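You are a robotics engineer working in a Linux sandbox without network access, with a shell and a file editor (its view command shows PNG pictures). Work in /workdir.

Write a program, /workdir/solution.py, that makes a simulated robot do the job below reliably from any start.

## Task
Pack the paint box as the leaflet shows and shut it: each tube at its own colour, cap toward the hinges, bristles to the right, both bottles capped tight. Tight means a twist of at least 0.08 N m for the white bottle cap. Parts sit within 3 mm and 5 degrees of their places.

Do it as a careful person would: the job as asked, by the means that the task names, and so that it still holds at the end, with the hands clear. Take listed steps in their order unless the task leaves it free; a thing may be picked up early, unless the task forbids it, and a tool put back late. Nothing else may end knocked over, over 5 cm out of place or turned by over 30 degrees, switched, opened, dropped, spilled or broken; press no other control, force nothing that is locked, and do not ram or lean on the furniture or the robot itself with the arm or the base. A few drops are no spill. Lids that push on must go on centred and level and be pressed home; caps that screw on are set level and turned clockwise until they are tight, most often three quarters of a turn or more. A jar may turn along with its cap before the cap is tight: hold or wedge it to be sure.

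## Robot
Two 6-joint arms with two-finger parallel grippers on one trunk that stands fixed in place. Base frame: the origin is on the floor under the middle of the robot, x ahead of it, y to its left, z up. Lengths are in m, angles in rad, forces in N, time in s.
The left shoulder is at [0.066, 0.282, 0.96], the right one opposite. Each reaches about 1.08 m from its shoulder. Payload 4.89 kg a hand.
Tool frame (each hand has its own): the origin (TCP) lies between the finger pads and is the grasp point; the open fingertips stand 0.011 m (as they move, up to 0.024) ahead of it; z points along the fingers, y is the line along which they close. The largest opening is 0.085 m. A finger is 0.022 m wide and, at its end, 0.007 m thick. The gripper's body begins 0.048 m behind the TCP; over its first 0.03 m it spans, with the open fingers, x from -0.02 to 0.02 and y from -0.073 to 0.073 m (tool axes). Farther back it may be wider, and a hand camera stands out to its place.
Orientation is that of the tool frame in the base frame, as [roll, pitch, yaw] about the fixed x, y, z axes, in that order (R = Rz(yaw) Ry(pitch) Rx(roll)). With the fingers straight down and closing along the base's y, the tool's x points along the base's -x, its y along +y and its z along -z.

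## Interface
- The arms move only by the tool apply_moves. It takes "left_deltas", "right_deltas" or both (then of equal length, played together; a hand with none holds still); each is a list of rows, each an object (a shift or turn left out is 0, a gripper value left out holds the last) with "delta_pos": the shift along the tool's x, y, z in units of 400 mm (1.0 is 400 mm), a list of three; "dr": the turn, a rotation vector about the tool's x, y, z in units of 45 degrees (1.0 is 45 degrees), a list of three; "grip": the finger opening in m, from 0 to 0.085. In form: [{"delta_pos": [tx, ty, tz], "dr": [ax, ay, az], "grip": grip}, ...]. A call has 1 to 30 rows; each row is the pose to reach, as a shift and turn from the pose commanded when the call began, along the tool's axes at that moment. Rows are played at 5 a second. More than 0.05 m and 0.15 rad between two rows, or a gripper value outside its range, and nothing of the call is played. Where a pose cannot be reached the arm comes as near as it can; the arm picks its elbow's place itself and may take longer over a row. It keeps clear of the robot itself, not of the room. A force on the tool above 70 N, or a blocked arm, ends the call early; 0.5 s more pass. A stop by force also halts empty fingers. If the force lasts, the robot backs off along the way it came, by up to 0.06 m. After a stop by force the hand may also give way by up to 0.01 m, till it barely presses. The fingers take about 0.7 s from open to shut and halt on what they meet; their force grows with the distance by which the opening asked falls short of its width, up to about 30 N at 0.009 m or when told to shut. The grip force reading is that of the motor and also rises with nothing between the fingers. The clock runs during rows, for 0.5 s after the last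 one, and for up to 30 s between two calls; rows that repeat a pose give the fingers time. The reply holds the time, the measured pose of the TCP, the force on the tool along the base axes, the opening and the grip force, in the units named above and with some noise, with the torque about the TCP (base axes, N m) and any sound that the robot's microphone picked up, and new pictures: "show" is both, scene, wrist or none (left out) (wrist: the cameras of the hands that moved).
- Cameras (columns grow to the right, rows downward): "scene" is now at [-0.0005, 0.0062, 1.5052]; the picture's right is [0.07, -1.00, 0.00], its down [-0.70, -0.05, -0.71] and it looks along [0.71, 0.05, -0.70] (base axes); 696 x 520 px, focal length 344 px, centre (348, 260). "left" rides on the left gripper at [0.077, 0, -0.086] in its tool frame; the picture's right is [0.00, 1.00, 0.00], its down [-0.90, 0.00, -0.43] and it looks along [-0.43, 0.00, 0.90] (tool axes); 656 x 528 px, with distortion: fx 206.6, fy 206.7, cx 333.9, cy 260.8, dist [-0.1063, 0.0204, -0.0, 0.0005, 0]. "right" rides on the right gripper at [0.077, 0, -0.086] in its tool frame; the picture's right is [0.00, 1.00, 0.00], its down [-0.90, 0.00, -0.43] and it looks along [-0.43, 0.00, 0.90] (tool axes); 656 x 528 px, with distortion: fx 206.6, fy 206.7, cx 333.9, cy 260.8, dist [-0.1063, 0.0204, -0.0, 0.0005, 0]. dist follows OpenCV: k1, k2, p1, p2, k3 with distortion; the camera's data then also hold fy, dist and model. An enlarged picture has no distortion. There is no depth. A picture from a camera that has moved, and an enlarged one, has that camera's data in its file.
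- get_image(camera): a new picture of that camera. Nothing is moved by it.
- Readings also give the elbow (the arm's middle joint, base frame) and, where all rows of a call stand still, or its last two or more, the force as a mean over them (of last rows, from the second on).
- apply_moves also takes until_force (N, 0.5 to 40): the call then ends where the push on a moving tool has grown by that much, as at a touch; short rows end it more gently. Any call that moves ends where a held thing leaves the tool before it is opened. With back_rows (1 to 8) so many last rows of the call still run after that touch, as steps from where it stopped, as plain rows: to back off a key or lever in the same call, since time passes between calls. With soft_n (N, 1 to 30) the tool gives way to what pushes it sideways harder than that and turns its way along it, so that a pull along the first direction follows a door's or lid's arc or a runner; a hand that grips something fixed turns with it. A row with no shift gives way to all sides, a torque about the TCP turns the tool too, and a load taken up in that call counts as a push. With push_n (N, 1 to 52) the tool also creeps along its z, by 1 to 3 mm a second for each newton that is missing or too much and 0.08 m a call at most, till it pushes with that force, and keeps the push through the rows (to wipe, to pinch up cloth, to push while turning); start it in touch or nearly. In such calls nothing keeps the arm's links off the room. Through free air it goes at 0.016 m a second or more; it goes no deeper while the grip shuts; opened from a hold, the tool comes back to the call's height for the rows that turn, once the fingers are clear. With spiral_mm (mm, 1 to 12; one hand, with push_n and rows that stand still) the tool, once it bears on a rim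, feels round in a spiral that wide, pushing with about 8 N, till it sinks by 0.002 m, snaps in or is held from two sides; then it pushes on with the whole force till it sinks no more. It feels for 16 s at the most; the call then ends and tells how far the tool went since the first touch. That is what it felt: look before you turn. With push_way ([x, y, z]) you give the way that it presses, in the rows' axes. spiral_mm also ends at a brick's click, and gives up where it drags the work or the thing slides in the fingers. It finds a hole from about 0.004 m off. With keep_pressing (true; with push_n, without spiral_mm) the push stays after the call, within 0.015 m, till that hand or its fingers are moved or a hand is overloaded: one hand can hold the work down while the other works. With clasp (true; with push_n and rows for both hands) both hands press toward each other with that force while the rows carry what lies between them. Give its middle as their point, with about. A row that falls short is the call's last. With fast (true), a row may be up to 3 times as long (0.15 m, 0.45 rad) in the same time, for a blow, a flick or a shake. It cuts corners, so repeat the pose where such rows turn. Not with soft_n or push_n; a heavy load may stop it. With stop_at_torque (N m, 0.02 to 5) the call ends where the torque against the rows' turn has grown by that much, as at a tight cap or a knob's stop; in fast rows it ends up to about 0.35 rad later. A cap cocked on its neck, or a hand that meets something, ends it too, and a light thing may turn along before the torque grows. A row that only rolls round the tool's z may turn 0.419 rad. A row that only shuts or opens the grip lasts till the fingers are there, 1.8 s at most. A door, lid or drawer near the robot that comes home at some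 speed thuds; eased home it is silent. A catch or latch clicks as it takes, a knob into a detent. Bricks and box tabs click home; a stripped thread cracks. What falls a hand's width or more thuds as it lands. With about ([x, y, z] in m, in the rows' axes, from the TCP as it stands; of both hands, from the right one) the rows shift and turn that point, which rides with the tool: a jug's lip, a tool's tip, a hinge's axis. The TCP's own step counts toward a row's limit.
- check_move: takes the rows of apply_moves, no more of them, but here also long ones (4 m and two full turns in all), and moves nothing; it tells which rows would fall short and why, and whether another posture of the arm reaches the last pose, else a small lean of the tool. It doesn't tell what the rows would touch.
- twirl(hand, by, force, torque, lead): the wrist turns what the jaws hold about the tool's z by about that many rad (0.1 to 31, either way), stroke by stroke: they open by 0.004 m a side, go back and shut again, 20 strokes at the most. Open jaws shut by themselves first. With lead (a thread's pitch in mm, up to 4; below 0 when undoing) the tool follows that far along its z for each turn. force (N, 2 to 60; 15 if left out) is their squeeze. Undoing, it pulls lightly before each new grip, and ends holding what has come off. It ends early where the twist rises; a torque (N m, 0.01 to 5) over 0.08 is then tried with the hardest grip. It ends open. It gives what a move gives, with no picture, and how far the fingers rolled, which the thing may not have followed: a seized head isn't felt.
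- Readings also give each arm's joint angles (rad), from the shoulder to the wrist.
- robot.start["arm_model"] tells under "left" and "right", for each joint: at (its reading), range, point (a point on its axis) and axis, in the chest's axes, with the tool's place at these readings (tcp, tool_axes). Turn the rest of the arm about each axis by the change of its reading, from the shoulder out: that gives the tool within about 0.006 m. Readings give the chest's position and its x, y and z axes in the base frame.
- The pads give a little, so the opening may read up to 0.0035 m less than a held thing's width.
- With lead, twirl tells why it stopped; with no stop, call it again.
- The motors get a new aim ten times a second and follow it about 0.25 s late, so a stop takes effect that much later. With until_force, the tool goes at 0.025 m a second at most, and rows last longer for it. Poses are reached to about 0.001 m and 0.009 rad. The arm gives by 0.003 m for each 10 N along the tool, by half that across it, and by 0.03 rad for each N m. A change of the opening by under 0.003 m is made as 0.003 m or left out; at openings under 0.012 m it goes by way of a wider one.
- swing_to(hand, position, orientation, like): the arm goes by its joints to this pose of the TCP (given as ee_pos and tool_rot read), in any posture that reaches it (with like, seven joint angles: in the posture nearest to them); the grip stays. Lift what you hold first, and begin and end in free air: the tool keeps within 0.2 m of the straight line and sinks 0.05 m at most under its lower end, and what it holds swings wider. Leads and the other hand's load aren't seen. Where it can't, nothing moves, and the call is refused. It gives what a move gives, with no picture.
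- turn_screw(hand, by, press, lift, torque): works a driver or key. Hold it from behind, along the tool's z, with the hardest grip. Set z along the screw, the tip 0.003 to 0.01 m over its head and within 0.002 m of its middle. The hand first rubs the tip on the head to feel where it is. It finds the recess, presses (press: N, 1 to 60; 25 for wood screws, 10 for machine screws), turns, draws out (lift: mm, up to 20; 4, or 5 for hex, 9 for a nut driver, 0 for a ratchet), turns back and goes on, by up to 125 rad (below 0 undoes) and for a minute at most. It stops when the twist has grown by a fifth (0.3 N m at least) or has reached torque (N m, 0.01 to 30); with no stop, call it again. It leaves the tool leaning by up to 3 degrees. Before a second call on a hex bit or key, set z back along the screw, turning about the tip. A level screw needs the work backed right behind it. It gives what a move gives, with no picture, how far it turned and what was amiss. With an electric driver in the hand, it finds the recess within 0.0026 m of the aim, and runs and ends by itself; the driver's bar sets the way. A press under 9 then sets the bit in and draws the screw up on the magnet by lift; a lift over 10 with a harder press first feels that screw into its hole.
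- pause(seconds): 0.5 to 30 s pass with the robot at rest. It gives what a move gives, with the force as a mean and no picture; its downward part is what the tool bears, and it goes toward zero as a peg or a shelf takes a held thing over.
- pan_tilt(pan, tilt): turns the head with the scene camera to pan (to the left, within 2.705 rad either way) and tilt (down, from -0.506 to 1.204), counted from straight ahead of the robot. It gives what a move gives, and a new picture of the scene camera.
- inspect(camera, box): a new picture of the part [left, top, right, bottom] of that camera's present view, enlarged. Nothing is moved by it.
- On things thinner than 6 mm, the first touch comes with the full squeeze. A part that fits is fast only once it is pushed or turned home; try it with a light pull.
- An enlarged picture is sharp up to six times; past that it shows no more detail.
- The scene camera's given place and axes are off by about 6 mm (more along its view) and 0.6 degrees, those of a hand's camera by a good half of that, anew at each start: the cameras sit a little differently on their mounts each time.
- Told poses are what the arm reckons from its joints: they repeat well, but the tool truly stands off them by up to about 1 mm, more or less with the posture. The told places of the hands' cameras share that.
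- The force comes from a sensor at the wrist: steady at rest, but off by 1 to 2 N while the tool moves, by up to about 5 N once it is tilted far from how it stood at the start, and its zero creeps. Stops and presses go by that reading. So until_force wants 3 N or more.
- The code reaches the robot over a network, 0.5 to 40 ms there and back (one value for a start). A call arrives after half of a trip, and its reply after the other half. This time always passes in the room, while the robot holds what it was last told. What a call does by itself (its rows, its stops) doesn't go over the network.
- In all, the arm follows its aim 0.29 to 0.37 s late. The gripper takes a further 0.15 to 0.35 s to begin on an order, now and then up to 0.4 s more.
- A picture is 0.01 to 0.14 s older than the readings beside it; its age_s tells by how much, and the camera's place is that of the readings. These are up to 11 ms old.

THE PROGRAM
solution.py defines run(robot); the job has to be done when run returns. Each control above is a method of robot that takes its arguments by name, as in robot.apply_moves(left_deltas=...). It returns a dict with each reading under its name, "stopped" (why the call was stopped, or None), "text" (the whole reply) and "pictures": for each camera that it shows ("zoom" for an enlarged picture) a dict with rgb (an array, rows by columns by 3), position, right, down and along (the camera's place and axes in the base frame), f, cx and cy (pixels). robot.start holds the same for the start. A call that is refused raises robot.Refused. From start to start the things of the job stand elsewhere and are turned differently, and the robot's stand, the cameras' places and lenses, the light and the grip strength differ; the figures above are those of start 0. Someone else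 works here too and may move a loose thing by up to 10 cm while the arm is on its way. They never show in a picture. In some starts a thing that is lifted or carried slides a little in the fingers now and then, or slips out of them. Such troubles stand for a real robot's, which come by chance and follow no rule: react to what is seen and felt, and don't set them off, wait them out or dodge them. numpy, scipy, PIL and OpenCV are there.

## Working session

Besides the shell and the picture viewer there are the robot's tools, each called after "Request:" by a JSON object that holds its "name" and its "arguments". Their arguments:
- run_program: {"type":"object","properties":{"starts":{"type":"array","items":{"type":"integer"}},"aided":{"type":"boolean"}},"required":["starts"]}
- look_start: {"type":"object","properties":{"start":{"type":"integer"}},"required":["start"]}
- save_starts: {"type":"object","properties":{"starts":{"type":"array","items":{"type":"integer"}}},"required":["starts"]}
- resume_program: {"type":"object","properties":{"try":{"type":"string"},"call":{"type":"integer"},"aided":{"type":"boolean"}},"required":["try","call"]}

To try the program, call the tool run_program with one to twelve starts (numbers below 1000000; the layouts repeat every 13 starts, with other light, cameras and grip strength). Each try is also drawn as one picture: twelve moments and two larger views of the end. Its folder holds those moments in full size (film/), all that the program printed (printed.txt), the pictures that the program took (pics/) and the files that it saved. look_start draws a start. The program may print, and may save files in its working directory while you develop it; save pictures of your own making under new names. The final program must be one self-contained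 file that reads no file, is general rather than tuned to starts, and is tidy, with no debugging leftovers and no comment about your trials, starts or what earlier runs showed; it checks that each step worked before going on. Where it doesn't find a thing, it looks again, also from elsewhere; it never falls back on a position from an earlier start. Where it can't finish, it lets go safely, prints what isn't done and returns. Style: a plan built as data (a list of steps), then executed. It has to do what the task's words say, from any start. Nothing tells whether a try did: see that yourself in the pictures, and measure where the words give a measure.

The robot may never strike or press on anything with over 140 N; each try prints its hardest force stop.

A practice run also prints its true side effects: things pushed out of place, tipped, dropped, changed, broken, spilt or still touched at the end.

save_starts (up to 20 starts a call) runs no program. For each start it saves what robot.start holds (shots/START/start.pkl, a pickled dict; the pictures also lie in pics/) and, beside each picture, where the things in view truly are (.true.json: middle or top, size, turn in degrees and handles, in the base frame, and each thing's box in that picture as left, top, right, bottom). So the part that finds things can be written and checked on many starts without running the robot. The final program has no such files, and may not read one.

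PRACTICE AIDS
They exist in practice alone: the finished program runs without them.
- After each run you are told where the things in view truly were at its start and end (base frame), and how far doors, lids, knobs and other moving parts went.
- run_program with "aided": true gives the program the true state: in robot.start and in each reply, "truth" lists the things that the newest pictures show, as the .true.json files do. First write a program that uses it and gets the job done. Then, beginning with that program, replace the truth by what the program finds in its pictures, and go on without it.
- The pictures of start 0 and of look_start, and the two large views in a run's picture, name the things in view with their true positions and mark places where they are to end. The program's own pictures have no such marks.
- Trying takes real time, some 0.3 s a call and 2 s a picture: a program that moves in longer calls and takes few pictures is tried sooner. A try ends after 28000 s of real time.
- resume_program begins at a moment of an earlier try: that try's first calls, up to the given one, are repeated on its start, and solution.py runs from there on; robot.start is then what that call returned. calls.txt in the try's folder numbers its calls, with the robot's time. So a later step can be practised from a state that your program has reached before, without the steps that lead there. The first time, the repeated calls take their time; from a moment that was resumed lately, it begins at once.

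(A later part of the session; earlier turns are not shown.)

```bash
            skill(packer, *arguments)
            steps.pop(0)
    except Trouble as trouble:
        print(f'Stopped, as {trouble}. Not done:', '; '.join(words for words, *_ in steps))
    try:
        packer.stand_back()
    except Trouble as trouble:
        print(f'Could not stand back, as {trouble}.')
E
python - <<'E'
exec(open('/workdir/dev/ed.py').read())
sub('60','''    def holds(self):
''','''    def to_free_spot(self):
        self.goals = [Station(spot.pose, spot.cost, final=True) for spot in self.free_spots()]
        return self.search(self.goals) if self.goals else None

    def holds(self):
''')
sub('60',"        return self.search(self.goals) or self.search([*self.goals, *self.free_spots(), *self.passing_places()])","        return self.goals and (self.search(self.goals) or self.search([*self.goals, *self.free_spots(), *self.passing_places()]))")
sub('50',"""        self.play(self.path(T, step=step), until_force=force)
        return (T - self.pose)[:3, 3] @ unit((T - self.aim)[:3, 3]) if gap(self.aim, T)[0] > 1e-6 else 0.0
""","""        way = unit((T - self.aim)[:3, 3])
        self.play(self.path(T, step=step), until_force=force)
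        return (T - self.pose)[:3, 3] @ way
""")
h=open('dev/hooks.py').read()
h=h.replace("def _look(self, v, m, *a, **k):\n    COUNT[0] += 1; v.n = COUNT[0]\n","def _look(self, v, m, *a, **k):\n    COUNT[0] += 1; v.n = COUNT[0]; TRUTH[:] = self.rig.state.get('truth') or []\n")
h=h.replace("def camera_pose(","""TRUTH = []
def vs_truth(part):
    c = [np.array(a['centre']) for a in TRUTH if a['name'].split()[-1] == part.name.split()[-1]]
    if not c or part.pose is None: return ''
    return 'err %s' % min(((part.pose[:3, 3] - p) * 1000 for p in c), key=np.linalg.norm).round(1)
def camera_pose(""")
h=h.replace("arm=self.name, in_hand","arm=self.name, other=(self.other.pose, self.other.width), truth=list(TRUTH), in_hand")
h=h.replace("lambda self, r, m, views, part, T: log('  settled v%d' % COUNT[0], part.name, GR[-2:], dev(inv(T) @ r[1])))","lambda self, r, m, views, part, T: log('  settled v%d' % COUNT[0], part.name, GR[-3:], dev(inv(T) @ r[1])))\nwrap(Watcher, 'sight', lambda self, r, m, arm, part, *a: TRUTH and log('   ', vs_truth(part)))\nwrap(Arm, 'press', lambda self, r, m, T, f: log('  press', (self.pose - T)[:3, 3] * 1000, self.read('force'), self.read('wrist_torque')))\nwrap(Scene, 'find_near', lambda self, r, m, views, part, *a: log('  find_near v%d' % COUNT[0], part.name, sorted(GR[-20:])[-4:], part.pose is not None and show(part.pose), vs_truth(part)))\nwrap(Scene, 'find_parts', lambda self, r, old, *a: log('  found v%d' % COUNT[0], *[(p.name, p.pose is not None and show(p.pose)[:3].round().tolist()) for p in old] if len(old) < 6 else ['missing', [p.name for p in old if p.pose is None]]), lambda self, *a: [p for p in self.parts if p.pose is None])")
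h=h.replace("wrap(Packer, 'check_load', lambda self, r, old, arm, *a: log('  load v%d' % COUNT[0], SU[-2:], np.r_[(arm.in_hand - old)[:3, 3] * 1000, dev(arm.in_hand @ inv(old))[3:]])","wrap(Watcher, 'check_load', lambda self, r, old, arm, *a: log('  load v%d' % COUNT[0], SU[-2:], np.r_[(arm.in_hand - old)[:3, 3] * 1000, dev(arm.in_hand @ inv(old))[3:]], vs_truth(arm.held))")
h=h.replace("log('  feel', r, (self","log('  feel %.1f' % (r * 1000), (self")
h=h.replace("wrap(Packer, 'is_seated', lambda self, r, m, part, seat: part.pose is not None and not any(a.held for a in self.rig.arms) and self.scene.in_box(part.pose) and log('seated', part.name, r, show(inv(seat.pose) @ inv(self.scene.box) @ part.pose)))","wrap(Handler, 'is_seated', lambda self, r, m, part, seat: part.pose is not None and not any(a.held for a in self.rig.arms) and self.scene.in_box(part.pose) and log('seated', part.name, r, GR[-1:], show(inv(seat.pose) @ inv(self.scene.box) @ part.pose), vs_truth(part)))")
h=h.replace("' | '.join(extra)[:260])","' | '.join(extra).replace('; the commanded pose now lies on the row\\'s line, as far along as the tool got', '').replace('the force on the tool changed by as much as was asked', 'touch')[:200])")
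open('dev/hooks.py','w').write(h)
E
sh dev/build.sh && sed -i 's/Seat\b/Seat/' dev/t14.py && python - <<'E'
exec(open('/workdir/dev/lib.py').read())
class Fake:
    def __init__(s,st): s.start=pickle.load(open(f'shots/{st}/start.pkl','rb'))
R=Rig(Fake(4))
for a in R.arms: print(a.linkage.solve(PARKING[a.name])[:2], yaw_and_lean(PARKING[a.name]), PARKING[a.name][:3,2], links_line(a,PARKING[a.name])[[0,13,18,22]])
E
```

```text
(array(0.44), np.float64(0.7691239024739536)) (np.float64(-0.6108652381980153), array([-0.24, -0.35])) [ 0.34 -0.24 -0.91] [[-0.07  0.39  1.36]
 [ 0.3   0.47  1.25]
 [ 0.32  0.34  1.25]
 [ 0.42  0.36  1.28]]
(array(0.43), np.float64(-1.34330330533051)) (np.float64(0.8726646259971649), array([ 0.33, -0.28])) [ 0.27  0.32 -0.91] [[-0.07 -0.35  1.36]
 [ 0.26 -0.53  1.27]
 [ 0.33 -0.41  1.27]
 [ 0.41 -0.46  1.28]]
```

```bash
cd /workdir && wc -l src/*.py dev/*.py && cat dev/build.sh dev/res.sh dev/hooks.py
```

```text
   160 src/10_geom.py
    90 src/20_hand.py
   156 src/25_shapes.py
   254 src/30_vision.py
   156 src/35_search.py
    39 src/40_kin.py
   135 src/50_arm.py
   195 src/55_scene.py
   194 src/60_plan.py
   150 src/70_skills.py
   190 src/72_handling.py
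   132 src/75_closing.py
    38 src/80_plan.py
    40 dev/ba.py
    42 dev/e1.py
    14 dev/e2.py
     8 dev/ed.py
    85 dev/hooks.py
    49 dev/lib.py
    19 dev/m0.py
    50 dev/meas.py
    15 dev/mont.py
    30 dev/pfit.py
     7 dev/pk2png.py
    16 dev/rig0.py
     8 dev/sv.py
     8 dev/t1.py
    27 dev/t10.py
    22 dev/t11.py
    21 dev/t12.py
     7 dev/t13.py
    26 dev/t14.py
    26 dev/t15.py
    17 dev/t16.py
     9 dev/t17.py
    10 dev/t18.py
    10 dev/t19.py
    10 dev/t2.py
    12 dev/t20.py
    13 dev/t21.py
     8 dev/t3.py
    23 dev/t4.py
    10 dev/t5.py
    13 dev/t6.py
    19 dev/t7.py
    25 dev/t8.py
    12 dev/t9.py
    58 dev/tri.py
     2 dev/x1.py
    32 dev/x2.py
    31 dev/x3.py
    18 dev/x4.py
    57 dev/xlib.py
  2798 total
cd /workdir; cat src/*.py dev/hooks.py "$@" > solution.py; python -c "import ast;ast.parse(open('/workdir/solution.py').read())"
# res.sh run step [extra files]: build a solution that resumes at a step; prints the call number
cd /workdir; r=$(ls -d runs/*$1 | tail -1); n=$2; shift; shift
python - <<P > tmp/res.py
import base64,pickle,sys
b=open('$r/s%02d.pkl'%$n,'rb').read(); print('import base64\nRESUME = pickle.loads(base64.b64decode(%r))'%base64.b64encode(b)); print('$r call',pickle.loads(b)['call'],file=sys.stderr)
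P
sh dev/build.sh tmp/res.py "$@"


# ================= dev hooks
import pickle, time, sys, traceback
np.set_printoptions(precision=1, suppress=True, linewidth=200)
LOG = open('log.txt', 'w'); COUNT = [0, 0]; RIG = []
def log(*a):
    print('%5.0f/%d' % (RIG[0].state['time'] if RIG else 0, COUNT[1]), *a, file=LOG, flush=True)
def show(T): return np.r_[T[:3, 3] * 1000, Rotation.from_matrix(T[:3, :3]).as_euler('xyz', degrees=True)].round(1)
def dev(T): s = six_of(T); return np.r_[s[:3] * 1000, s[3:] / DEG].round(1)
def tell(h):
    y, l = yaw_and_lean(h.tool); return '%s%s(%.2f,%.2f) y%.0f l%.0f/%.0f o%.0f c%.1f' % (h.arm.name[0], '^' * h.station.airborne, *h.tool[:2, 3], y / DEG, *(l / DEG), (h.opening - h.grip.width) / MM, h.cost)
def wrap(cls, name, after=None, before=None):
    old = getattr(cls, name, None)
    if old is None: return
    def new(self, *a, **k):
        memo = before(self, *a, **k) if before else None
        r = old(self, *a, **k)
        if after: after(self, r, memo, *a, **k)
        return r
    setattr(cls, name, new)
def _call(self, r, m, control, **k):
    COUNT[1] += 1
    if not RIG: RIG.append(self)
    extra = [l for l in r['text'].split('\n') if l and not l.startswith(('left', 'right', 'time', 'chest', 'head'))]
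    if extra and control != 'inspect': log('   >', control, ' | '.join(extra).replace('; the commanded pose now lies on the row\'s line, as far along as the tool got', '').replace('the force on the tool changed by as much as was asked', 'touch')[:200])
wrap(Rig, 'call', _call)
TRUTH = []
def vs_truth(part):
    c = [np.array(a['centre']) for a in TRUTH if a['name'].split()[-1] == part.name.split()[-1]]
    if not c or part.pose is None: return ''
    return 'err %s' % min(((part.pose[:3, 3] - p) * 1000 for p in c), key=np.linalg.norm).round(1)
def camera_pose(picture):
    return pose(picture['position'], Rotation.from_matrix(np.stack([picture['right'], picture['down'], picture['along']], axis=1)).as_matrix())
def _look(self, v, m, *a, **k):
    COUNT[0] += 1; v.n = COUNT[0]; TRUTH[:] = self.rig.state.get('truth') or []
    pickle.dump(dict(jpg=cv2.imencode('.jpg', v.rgb, [1, 97])[1], f=v.f, cx=v.centre[0] + .5, cy=v.centre[1] + .5, tool=v.tool, mount=self.mount, width=self.width, arm=self.name, other=(self.other.pose, self.other.width), truth=list(TRUTH), in_hand=self.in_hand, held=self.held and PK[0].scene.parts.index(self.held),
                     scene=dict(bench=PK[0].scene.bench, box=PK[0].scene.box, lid=PK[0].scene.lid, grey=PK[0].scene.grey, poses=[p.pose for p in PK[0].scene.parts])), open('v%03d.pkl' % v.n, 'wb'))
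wrap(Arm, 'look', _look)
PK = []
wrap(Packer, '__init__', lambda self, *a: PK.append(self))
wrap(Route, 'holds', lambda self, r, t0: log('route', self.part.name, '%.0fs' % (time.process_time() - t0), ' | '.join(tell(h) for h in r or [])), lambda self: time.process_time())
GR = []
wrap(Scene, 'grade', lambda self, r, m, *a: GR.append(round(r * 100)))
SU = []; _support = support
def support(*a): r = _support(*a); SU.append(round(r * 100)); return r
wrap(Scene, 'settled', lambda self, r, m, views, part, T: log('  settled v%d' % COUNT[0], part.name, GR[-3:], dev(inv(T) @ r[1])))
wrap(Watcher, 'sight', lambda self, r, m, arm, part, *a: TRUTH and log('   ', vs_truth(part)))
wrap(Arm, 'press', lambda self, r, m, T, f: log('  press', (self.pose - T)[:3, 3] * 1000, self.read('force'), self.read('wrist_torque')))
wrap(Scene, 'find_near', lambda self, r, m, views, part, *a: log('  find_near v%d' % COUNT[0], part.name, sorted(GR[-20:])[-4:], part.pose is not None and show(part.pose), vs_truth(part)))
wrap(Scene, 'find_parts', lambda self, r, old, *a: log('  found v%d' % COUNT[0], *[(p.name, p.pose is not None and show(p.pose)[:3].round().tolist()) for p in old] if len(old) < 6 else ['missing', [p.name for p in old if p.pose is None]]), lambda self, *a: [p for p in self.parts if p.pose is None])
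wrap(Scene, 'refit_box', lambda self, r, old, *a: log('  box v%d' % COUNT[0], r, dev(inv(old) @ self.box)), lambda self, *a: self.box)
wrap(Watcher, 'check_load', lambda self, r, old, arm, *a: log('  load v%d' % COUNT[0], SU[-2:], np.r_[(arm.in_hand - old)[:3, 3] * 1000, dev(arm.in_hand @ inv(old))[3:]], vs_truth(arm.held)), lambda self, arm, *a: arm.in_hand)
wrap(Arm, 'jaws', lambda self, r, m, o: log('  jaws %.1f -> %.1f' % (o / MM, self.width / MM), self.read('gripper_force'), self.read('force')))
wrap(Arm, 'feel', lambda self, r, m, T, *a, **k: log('  feel %.1f' % (r * 1000), (self.pose - T)[:3, 3] * 1000, self.read('force')))
wrap(Handler, 'is_seated', lambda self, r, m, part, seat: part.pose is not None and not any(a.held for a in self.rig.arms) and self.scene.in_box(part.pose) and log('seated', part.name, r, GR[-1:], show(inv(seat.pose) @ inv(self.scene.box) @ part.pose), vs_truth(part)))
_ti = Trouble.__init__
def _trouble(self, *a): _ti(self, *a); log('TROUBLE', *a, GR[-2:], SU[-2:])
Trouble.__init__ = _trouble
def snapshot(pk, i):
    S = pk.scene
    pickle.dump(dict(step=i, call=COUNT[1], bench=S.bench, box=S.box, lid=S.lid, grey=S.grey, poses=[p.pose for p in S.parts], arms=[(a.aim, a.mount, a.held and S.parts.index(a.held), a.in_hand, a.held_width) for a in pk.rig.arms],
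                     state={k: v for k, v in pk.rig.state.items() if k != 'pictures'}, lenses={k: {**v, 'rgb': v['rgb'].shape} for k, v in pk.rig.lenses.items()}), open('s%02d.pkl' % i, 'wb'))
RESUME = None
_plan0 = plan
def plan(scene):
    def logged(i, words, action):
        def f(pk, *a):
            snapshot(pk, i); log('== step', i, words); return action(pk, *a)
        return f
    steps = [(w, logged(i, w, act), *a) for i, (w, act, *a) in enumerate(_plan0(scene))]
    return steps[RESUME['step']:] if RESUME else steps
_pinit = Packer.__init__
def _resumed(self, robot):
    if RESUME:
        class R:
            start = {**RESUME['state'], 'pictures': {k: {**v, 'rgb': np.zeros(v['rgb'], np.uint8)} for k, v in RESUME['lenses'].items()}}
            def __getattr__(s, n): return getattr(robot, n)
        _pinit(self, R()); S = self.scene; COUNT[1] = RESUME['call']
        S.bench, S.box, S.lid, S.grey = (RESUME[k] for k in ('bench', 'box', 'lid', 'grey'))
        for p, T in zip(S.parts, RESUME['poses']): p.pose = T
        for a, (aim, mount, held, in_hand, w) in zip(self.rig.arms, RESUME['arms']):
            a.aim, a.mount, a.held, a.in_hand, a.held_width = aim, mount, None if held is None else S.parts[held], in_hand, w
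    else: _pinit(self, robot)
Packer.__init__ = _resumed
```

```bash
cd /workdir && cat src/10_geom.py src/20_hand.py src/25_shapes.py
```

```text
"""Pack the paint box as its leaflet shows, and shut it.

Things are found by fitting their shapes to the pictures of the hand cameras. Grasps are chosen by
reach and clearance, and every step is checked by eye and by feel before the next one begins.
Shapes are written in mm; everything else is in m and rad, and poses are 4 x 4 matrices.
"""
import copy
import functools
import heapq
import itertools

import cv2
import numpy as np
from scipy.optimize import linear_sum_assignment
from scipy.spatial import ConvexHull
from scipy.spatial.transform import Rotation

MM = 0.001
DEG = np.pi / 180
UP = np.array([0.0, 0.0, 1.0])


# ---------------------------------------------------------------------------------- geometry

def pose(position=(0, 0, 0), axes=np.eye(3)):
    T = np.eye(4)
    T[:3, :3], T[:3, 3] = axes, position
    return T


def shift(x=0.0, y=0.0, z=0.0):
    return pose((x, y, z))


def turn(axis, angle):
    return pose(axes=Rotation.from_euler(axis, angle).as_matrix())


def nudge(six):
    """The pose of a shift followed by a rotation vector."""
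    return pose(six[:3], Rotation.from_rotvec(six[3:6]).as_matrix())


def six_of(T):
    return np.r_[T[:3, 3], Rotation.from_matrix(T[:3, :3]).as_rotvec()]


def inv(T):
    return pose(-T[:3, :3].T @ T[:3, 3], T[:3, :3].T)


def apply(T, points):
    return np.asarray(points) @ T[:3, :3].T + T[:3, 3]


def unit(v):
    return v / np.maximum(np.linalg.norm(v, axis=-1, keepdims=True), 1e-12)


def gap(A, B):
    """Distance and angle between two poses."""
    six = six_of(inv(A) @ B)
    return np.linalg.norm(six[:3]), np.linalg.norm(six[3:])


def heading(T):
    return np.arctan2(T[1, 0], T[0, 0])


def levelled(T, height):
    return pose((*T[:2, 3], height)) @ turn('z', heading(T))


class Solid:
    """A convex body of one colour, given by its corners in mm."""

    def __init__(self, corners, colour=None):
        hull = ConvexHull(np.asarray(corners, float) * MM)
        self.corners, self.colour = hull.points[hull.vertices], colour
        self.planes = hull.equations[np.unique(hull.equations.round(6), axis=0, return_index=True)[1]]
        self.edges = []
        for face, others in enumerate(hull.neighbors):
            for corner, other in enumerate(others):
                normals = hull.equations[[face, other], :3]
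                if other > face and normals[0] @ normals[1] < 0.99999:
                    self.edges.append(np.r_[hull.points[np.delete(hull.simplices[face], corner)], normals])


def block(xs, ys, zs, colour=None):
    return Solid(list(itertools.product(xs, ys, zs)), colour)


def ring(axis, at, half_a, half_b=None, sides=24):
    """The corners of an ellipse round an axis (0, 1 or 2), at a place along that axis."""
    angles = np.arange(sides) * 2 * np.pi / sides
    flat = np.c_[half_a * np.cos(angles), (half_a if half_b is None else half_b) * np.sin(angles)]
    return np.insert(flat, axis, at, axis=1)


def lathe(axis, colour, *sections):
    return Solid(np.vstack([ring(axis, *section) for section in sections]), colour)


def spread(start, end, spacing):
    count = max(1, int(round(np.linalg.norm(end - start) / spacing)))
    return start + (end - start) * ((np.arange(count) + 0.5) / count)[:, None]


class Shape:
    """A rigid thing made of convex solids, with sample points along its edges."""

    def __init__(self, solids, spacing=2 * MM):
        self.solids = solids
        self.corners = np.vstack([solid.corners for solid in solids])
        self.low = np.array([solid.corners.min(0) for solid in solids])
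        self.high = np.array([solid.corners.max(0) for solid in solids])
        rows = [np.r_[point, unit(edge[1] - edge[0]), edge[2], edge[3], index]
                for index, solid in enumerate(solids) for edge in solid.edges
                for point in spread(edge[0], edge[1], spacing)]
        self.points, self.tangents, self.side_a, self.side_b, owner = np.split(np.array(rows), [3, 6, 9, 12], axis=1)
        self.owner = owner[:, 0].astype(int)
        self.crease = np.sum(self.side_a * self.side_b, axis=1) < np.cos(28 * DEG)

    def cast(self, eye, rays):
        """For rays from one point: how far along each the shape is met, on which solid, and its normal there."""
        reach, which, normal = np.full(len(rays), np.inf), np.full(len(rays), -1), np.zeros((len(rays), 3))
        middles = (self.low + self.high) / 2 - eye
        spare = np.sum(middles ** 2 - (self.high - self.low) ** 2 / 4, axis=1)
        passing = np.maximum(middles @ unit(rays).T, 0) ** 2 > spare[:, None]
        for index in np.flatnonzero(passing.any(1)):
            solid, near = self.solids[index], np.flatnonzero(passing[index])
            slope = rays[near] @ solid.planes[:, :3].T
            slope[np.abs(slope) < 1e-12] = 1e-12
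            at = -(solid.planes[:, :3] @ eye + solid.planes[:, 3]) / slope
            entries = np.where(slope < 0, at, -np.inf)
            enter, leave = entries.max(1), np.where(slope > 0, at, np.inf).min(1)
            met = (enter < leave) & (enter > 0) & (enter < reach[near])
            reach[near[met]], which[near[met]] = enter[met], index
            normal[near[met]] = solid.planes[entries[met].argmax(1), :3]
        return reach, which, normal

    def clearance(self, points, limit):
        """About how far the nearest of the points is outside the shape (negative inside), up to a limit."""
        points = points[np.all((points > self.low.min(0) - limit) & (points < self.high.max(0) + limit), axis=1)]
        if len(points) == 0:
            return limit
        near = np.all((self.high > points.min(0) - limit) & (self.low < points.max(0) + limit), axis=1)
        planes = [self.solids[index].planes for index in np.flatnonzero(near)]
        return min([limit] + [(points @ p[:, :3].T + p[:, 3]).max(1).min() for p in planes])


def room(shape, T, things, limit=0.02):
    """About how much room is left between a shape and other things, up to a limit."""
    for other, U in things:
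        between = inv(U) @ T
        corners = apply(between, shape.corners)
        if np.all(corners.max(0) > other.low.min(0) - limit) and np.all(corners.min(0) < other.high.max(0) + limit):
            limit = other.clearance(apply(between, shape.points), limit) if limit > 0 else limit
            limit = shape.clearance(apply(inv(between), other.points), limit) if limit > 0 else limit
    return limit


# ---------------------------------------------------------------------------------- the hand

OPEN = 0.085
MOUNT = pose((0.077, 0, -0.086)) @ turn('y', -25.5 * DEG) @ turn('z', 90 * DEG)
PAD = ((11, -37.2), (11, -3.1), (8.8, 0))
BACKING = [(7.5, out, z) for out, z in ((6, -3), (13.5, -7), (13.5, -45), (6, -45))]


def tip_ahead(width):
    """How far the fingertips stand ahead of the TCP at an opening."""
    return np.sqrt(0.05715 ** 2 - (width / 2 - 0.006) ** 2) - 0.0325


def finger_solids(width, profile, colour=None):
    """A solid on each finger, from (half breadth, distance out from the pad's face, height over its tip)."""
    half, tip = width / 2 / MM, tip_ahead(width) / MM
    return [Solid([(s * x, side * (half + out), tip + z) for s in (-1, 1) for x, out, z in profile], colour)
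            for side in (-1, 1)]


@functools.lru_cache(maxsize=None)
def pad_shape(opening):
    """The finger ends as their camera sees them, at an opening in mm."""
    layers = [([(x, out, z) for x, z in PAD for out in outs], colour)
              for outs, colour in (((0.15, 1.7), 'skin'), ((1.7, 6.85), 'pad'))] + [(BACKING, 'backing')]
    return Shape([solid for layer in layers for solid in finger_solids(opening * MM, *layer)], spacing=1 * MM)


@functools.lru_cache(maxsize=None)
def hand_shape(opening):
    """The gripper with its camera, at an opening in mm."""
    width = opening * MM
    solids = finger_solids(width, [(x, out, z) for x, z in PAD for out in (0, 6.7)]) + finger_solids(width, BACKING)
    half, tip, knuckle = opening / 2, tip_ahead(width) / MM, min(68.5, 62.5 + opening / 8)
    outer = [(half + out, tip + z) for out, z in ((0, -37), (14, -37.5), (26.5, -42.5), (30.5, -45.5))]
    links = ((13.5, outer + [(knuckle, -60 - opening / 4), (knuckle, -80), (38, -90)]),
             (19.5, [(half, tip - 36), (half + 13.5, tip - 36), (22, -85), (6, -85)]))
    solids += [Solid([(s * breadth, side * y, z) for s in (-1, 1) for y, z in corners])
               for breadth, corners in links for side in (-1, 1)]
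    solids += [block((-20, 20), (-43, 43), (-100, -48)), lathe(2, None, (-95, 39), (-165, 39)),
               block((30, 103), (-18, 18), (-118, -84)), block((-58, -30), (-18, 18), (-124, -84))]
    return Shape(solids, spacing=3 * MM)


@functools.lru_cache(maxsize=None)
def finger_screen(opening):
    """What of the gripper hides things from its own camera, at an opening in mm."""
    width = opening * MM
    solids = finger_solids(width, [(12, out, z) for out in (-0.8, 15.5) for z in (1, -45)])
    solids += finger_solids(width, [(21, -1, -33), (21, 38, -33), (21, 3 - opening / 2, -80), (21, 75 - opening / 2, -80)])
    return Shape(solids + [block((-24, 24), (-75, 75), (-70, -44))], spacing=1)


def tool_pose(position, yaw=0.0, lean=(0.0, 0.0)):
    """Fingers down, turned by yaw, then leant by a level rotation vector."""
    return pose(position, Rotation.from_rotvec([*lean, 0]).as_matrix() @ turn('z', yaw)[:3, :3] @ np.diag([-1.0, 1, -1]))


def yaw_and_lean(T):
    axis = np.cross(-UP, T[:3, 2])
    lean = unit(axis) * np.arctan2(np.linalg.norm(axis), -T[2, 2])
    upright = Rotation.from_rotvec(-lean).as_matrix() @ T[:3, :3]
    return np.arctan2(-upright[0, 1], upright[1, 1]), lean[:2]


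class Grip:
    """A way to hold a thing: the tool's pose in the thing's frame, and the thing's width there."""

    def __init__(self, T, width, cost):
        self.pose, self.width, self.cost = T, width, cost

    def centred(self, T):
        """A thing's pose in the tool's frame, after the closing fingers have brought it to their middle."""
        return shift(y=-(T @ self.pose)[1, 3]) @ T


def pinch(centre, width, depth, frame=np.eye(4), leans=range(-60, 61, 10), rolls=(0,), cost=0.0):
    """Grips on a point of a thing (in mm), with the pads reaching a depth beyond that point.

    The fingers come down the frame's z and close along its y; they lean about y and roll about x, in degrees.
    """
    grips = []
    for lean, roll in itertools.product(leans, rolls):
        sin, cos, aside = abs(np.sin(lean * DEG)), np.cos(lean * DEG), np.clip(-lean / 5, -5, 5)
        bite = max(2.5, (depth + sin * abs(aside) - max(sin * x + cos * z for x, z in PAD)) / cos)
        T = pose(np.array(centre) * MM) @ frame @ tool_pose((0, 0, 0)) @ turn('x', roll * DEG) @ turn('y', lean * DEG)
        grips.append(Grip(T @ shift(-aside * MM, 0, bite * MM - tip_ahead(width * MM)), width * MM, cost + abs(roll) / 40))
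    return grips


# ---------------------------------------------------------------------------------- the things

def bevelled(half, bevel, colour):
    """A block about the origin with its edges taken off."""
    return Solid([np.array(signs) * (np.array(half) - bevel * (np.arange(3) != axis))
                  for signs in itertools.product((-1, 1), repeat=3) for axis in range(3)], colour)


def wall(axis, colour, outer, inner, ends, sides=24):
    """A hollow cylinder, as staves."""
    rings = [ring(axis, at, radius, sides=sides) for at in ends for radius in (outer, inner)]
    return [Solid([points[i + k - 1] for points in rings for k in (0, 1)], colour) for i in range(sides)]


SLOTS = -126.9 + 36.25 * np.arange(8)
BAR_NOTCH, DIVIDER_GROOVE, RACKS, NOTCHES = 13.2, 10.55, (-124.5, -67.7), (-28, -54, -80)
SOCKETS, SOCKET_ROW = (40.4, 83.7, 129.5), -54


def box_shape():
    """The box without its lid: x runs to its right, y toward its hinges, z up from its underside."""
    solids = [block((-160, 160), (-102, 102), (0, 6), 'walnut'), block((-152, 152), (-14, -2), (6, 24), 'any')]
    for side in (-1, 1):
        ends = (side * 146, side * 152)
        solids += [block((-160, 160), (side * 94, side * 102), (0, 38), 'walnut'),
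                   block((side * 152, side * 160), (-102, 102), (0, 38), 'walnut'),
                   block(ends, (BAR_NOTCH - 14.5, BAR_NOTCH + 14.5), (18, 22.3), 'beech')]
        solids += [block(ends, (BAR_NOTCH + s * 6.5, BAR_NOTCH + s * 14.5), (18, 33), 'beech') for s in (-1, 1)]
        solids += [block((DIVIDER_GROOVE + side * 2.45, DIVIDER_GROOVE + side * 6.95), ys, (6, 30), 'beech')
                   for ys in ((-22, -14), (-94, -86))]
    solids += [block((x - 1.4, x + 1.4), (-2, 94), (6, 13), 'beech') for x in -145 + 36.25 * np.arange(9)]
    teeth = np.r_[-14, [y + s * 5.3 for y in NOTCHES for s in (1, -1)], -94].reshape(-1, 2)
    for x in RACKS:
        solids += [block((x - 3.45, x + 3.45), ys, (6, top), 'beech')
                   for ys, top in [((-94, -14), 26)] + [(ys, 31) for ys in teeth]]
    webs = np.r_[17.5, [x + s * 16.6 for x in SOCKETS for s in (-1, 1)], 152].reshape(-1, 2)
    solids += [block(xs, (-94, -14), (6, 18), 'beech') for xs in webs]
    solids += [block((17.5, 152), (SOCKET_ROW + s * 16.6, SOCKET_ROW + s * 40), (6, 18), 'beech') for s in (-1, 1)]
    rim = ring(2, 0, 16.7)[:, :2]
    for a, b in zip(rim, np.roll(rim, 1, axis=0)):
        corners = a, b, a * 16.8 / np.abs(a).max(), b * 16.8 / np.abs(b).max()
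        solids.append(Solid([(x + SOCKETS[0], y + SOCKET_ROW, z) for x, y in corners for z in (6, 18)], 'beech'))
    return Shape(solids)


def hinged(angle):
    """The lid's pose on the box."""
    return shift(0, 0.1043, 0.038) @ turn('x', -angle)


def lid_shape():
    """The lid with its tab, from the middle of its hinges."""
    solids = [block((-160, 160), (-206.3, -2.3), (28, 34), 'walnut'), block((-20, 20), (-220.3, -206.3), (12.7, 15.8), 'any')]
    solids += [block((-160, 160), ys, (0.3, 34), 'walnut') for ys in ((-206.3, -198.3), (-10.3, -2.3))]
    return Shape(solids + [block(xs, (-206.3, -2.3), (0.3, 34), 'walnut') for xs in ((-160, -152), (152, 160))])


def tube_shape():
    """A paint tube, with its cap toward y."""
    def at(y):
        part = (y + 41) / 68.1
        return y, 14.6 - 4.6 * part, 0.6 + 9.4 * part

    return Shape([block((-14.6, 14.6), (-43.9, -41), (-0.6, 0.6), 'any'), lathe(1, 'paint', at(-41), at(-23.1)),
                  lathe(1, 'label', at(-23.1), at(-9.8)), lathe(1, 'paint', at(-9.8), at(27.1)),
                  lathe(1, 'any', (27.1, 10), (32.1, 4.1)), lathe(1, 'black', (32.1, 6.3), (42.8, 5.7))], 1.5 * MM)


def bottle_shape():
    body = [(i * half, j * half, z) for half, z in ((15, -25), (16, -24), (16, 8.2), (13.1, 12.8))
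            for i in (-1, 1) for j in (-1, 1)]
    return Shape([Solid(body, 'amber'), lathe(2, 'amber', (12.8, 8.1), (22.7, 8.1), (25, 6.1)),
                  lathe(2, 'white', (24, 6.1), (25.05, 6.1)), block((-12.1, 12.1), (-16.05, 16.05), (-10.5, 2.5), 'label'),
                  block((-16.05, 16.05), (-12.1, 12.1), (-10.5, 2.5), 'label')], 1.5 * MM)


def brush_shape():
    """A brush, with its bristles toward x."""
    return Shape([lathe(0, 'black', (-72.5, 2.1), (-54.6, 4.3), (14, 4.3)), lathe(0, 'any', (14, 4.3), (56.8, 5.6, 2.1)),
                  lathe(0, 'bristle', (56.8, 5.6, 2.1), (72.5, 6, 0.8))], 1.5 * MM)


def dipper_shape():
    return Shape(wall(2, 'steel', 16, 14.6, (-15, 15)) + [lathe(2, 'steel', (-15, 15.5), (-13, 15.5))], 1.5 * MM)


def cap_shape():
    return Shape(wall(2, 'white', 12.5, 9, (-7.1, 5)) + [lathe(2, 'white', (5, 12.5), (5.9, 12.5), (6.75, 12.15), (7.1, 11.3))], 1.5 * MM)


def bench_shape():
    """The table and what belongs on it or stands round it, from the middle of the mat's top."""
    solids = [block((-429, 429), (-159, 159), (-12, 0)), block((-610, 610), (-265, 520), (-60, -12)),
              block((-900, -628), (-900, 900), (-100, 900)), block((-520, -150), (210, 380), (-12, 265)),
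              block((-105, 150), (185, 480), (-12, 25))]
    solids += [block((395 + side * 2.5, 395 + side * 11), (64.5, 104.5), (0, 10)) for side in (-1, 1)]
    solids += [block((x - 4, x + 4), (-137, -34), (0, 17)) for x in (255, 316)]
    return Shape(solids, spacing=5 * MM)


class Kind:
    """A sort of thing: its shape, how it can lie on a table, and the turns that leave it the same.

    Each lie is an orientation with the number of like headings in a full turn (0 if it is round).
    """

    def __init__(self, name, shape, lies, twins=(), grips=(), squeeze=9 * MM):
        self.name, self.shape, self.grips, self.squeeze = name, shape, grips, squeeze
        self.twins = [np.eye(4), *twins]
        self.lies = [(shift(z=-apply(T, shape.corners)[:, 2].min()) @ T, fold) for T, fold in lies]
        self.radius = np.linalg.norm(shape.corners, axis=1).max()
        self.round = lies[0][1] == 0


def from_the_side(width, length, depth, at=0):
    """Grips on a lying jar: across it, or by its two ends."""
    leans = range(-40, 41, 10)
    return [grip for way in (LEVEL, turn('z', np.pi)) for grip in
            pinch((0, 0, at), width, depth, ON_SIDE @ way, leans, cost=0.3)
            + pinch((0, 0, 0), length, depth, ON_SIDE @ ACROSS @ way, leans, cost=1)]


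TABLE_TOP, MAT_TOP = 0.740, 0.752
TABLE_CORNERS = (0.48, -0.72), (1.16, 0.72)
LEVEL, ON_SIDE, OVERTURNED = np.eye(4), turn('y', 90 * DEG), turn('x', 180 * DEG)
ROLLED, ACROSS = turn('x', 90 * DEG), turn('z', 90 * DEG)
HALF_TURNS = [turn(axis, np.pi) for axis in 'xyz']
SPINS = [turn('z', k * 30 * DEG) for k in range(1, 12)]

BENCH, LID, STAND = bench_shape(), lid_shape(), shift(0.395, 0.0845, 0.015)
BACKDROP, FIXTURES, REST = Shape(BENCH.solids[3:5], spacing=1), Shape(BENCH.solids[5:]), Shape(BENCH.solids[7:])
MAT = Kind('mat', Shape([block((-429, 429), (-159, 159), (-12, 0), 'mat')], 4 * MM), [(LEVEL, 2)])
BOX = Kind('box', box_shape(), [(LEVEL, 1)])
RESTING_TUBE = turn('x', 7.9 * DEG)
TUBE = Kind('tube', tube_shape(), [(RESTING_TUBE, 1)], HALF_TURNS[1:2], [
    grip for way in (90, -90) for depth, step, cost in ((4.5, 5, 0), (2, 10, 2)) for grip in pinch(
        (0, 25, 0), 21.5, depth, inv(RESTING_TUBE) @ turn('z', way * DEG), range(-50, 51, step), (0, -10, 10, -20, 20), cost)],
    squeeze=4.5 * MM)
BAR = Kind('keeper bar', Shape([bevelled((151, 6, 7), 1.1, 'beech')]), [(LEVEL, 2), (ROLLED, 2)], HALF_TURNS, [
    grip for x, cost in ((-32, 0), (32, 1), (-80, 2), (80, 2)) for frame, width in ((LEVEL, 12), (ROLLED, 14))
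    for depth in (4.5, 3, 1.5) for grip in pinch((x, 0, 0), width, depth, frame, range(-30, 31, 10), cost=cost + 1.5 - depth / 3)])
DIVIDER = Kind('divider', Shape([bevelled((2, 39.5, 15), 0.8, 'beech')]), [(LEVEL, 2), (ON_SIDE, 2)], HALF_TURNS, [
    *pinch((0, 0, 6), 4, 6, ACROSS), *pinch((0, 24, 6), 4, 6, ACROSS, cost=1), *pinch((0, -24, 6), 4, 6, ACROSS, cost=1),
    *[grip for y in (-22, 22) for grip in pinch((0, y, 0), 30, 1.5, ON_SIDE @ ACROSS, (-10, 0, 10), cost=1)]])
DIPPER = Kind('dipper', dipper_shape(), [(LEVEL, 0), (OVERTURNED, 0), (ON_SIDE, 1)], SPINS, [
    *pinch((0, 0, 7), 32, 7), *pinch((0, 0, -7), 32, 7, OVERTURNED), *from_the_side(32, 30, 7)])
BOTTLE = Kind('bottle', bottle_shape(), [(LEVEL, 4), (ON_SIDE, 1)], SPINS[2::3], [
    *pinch((0, 0, 0), 32, 8), *from_the_side(32, 50, 7, at=-6),
    *[grip for way in (0, 45) for grip in pinch((0, 0, 19), 16.2, 4.5, turn('z', way * DEG), range(-40, 41, 10), cost=1.5)]])
CAP = Kind('cap', cap_shape(), [(LEVEL, 0), (OVERTURNED, 0), (ON_SIDE, 1)], SPINS, [
    *pinch((0, 0, 0), 25, 5), *pinch((0, 0, 0), 25, 5, OVERTURNED), *from_the_side(25, 14.2, 5)])
BRUSH = Kind('brush', brush_shape(), [(LEVEL, 1)], HALF_TURNS[:1], [
    grip for way in (0, 180) for depth, cost in ((6, 0), (3, 0.7)) for grip in
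    pinch((-16, 0, 0), 8.6, depth, turn('z', way * DEG), range(-50, 51, 10), (0, -12, 12, -24, 24), cost)])
```

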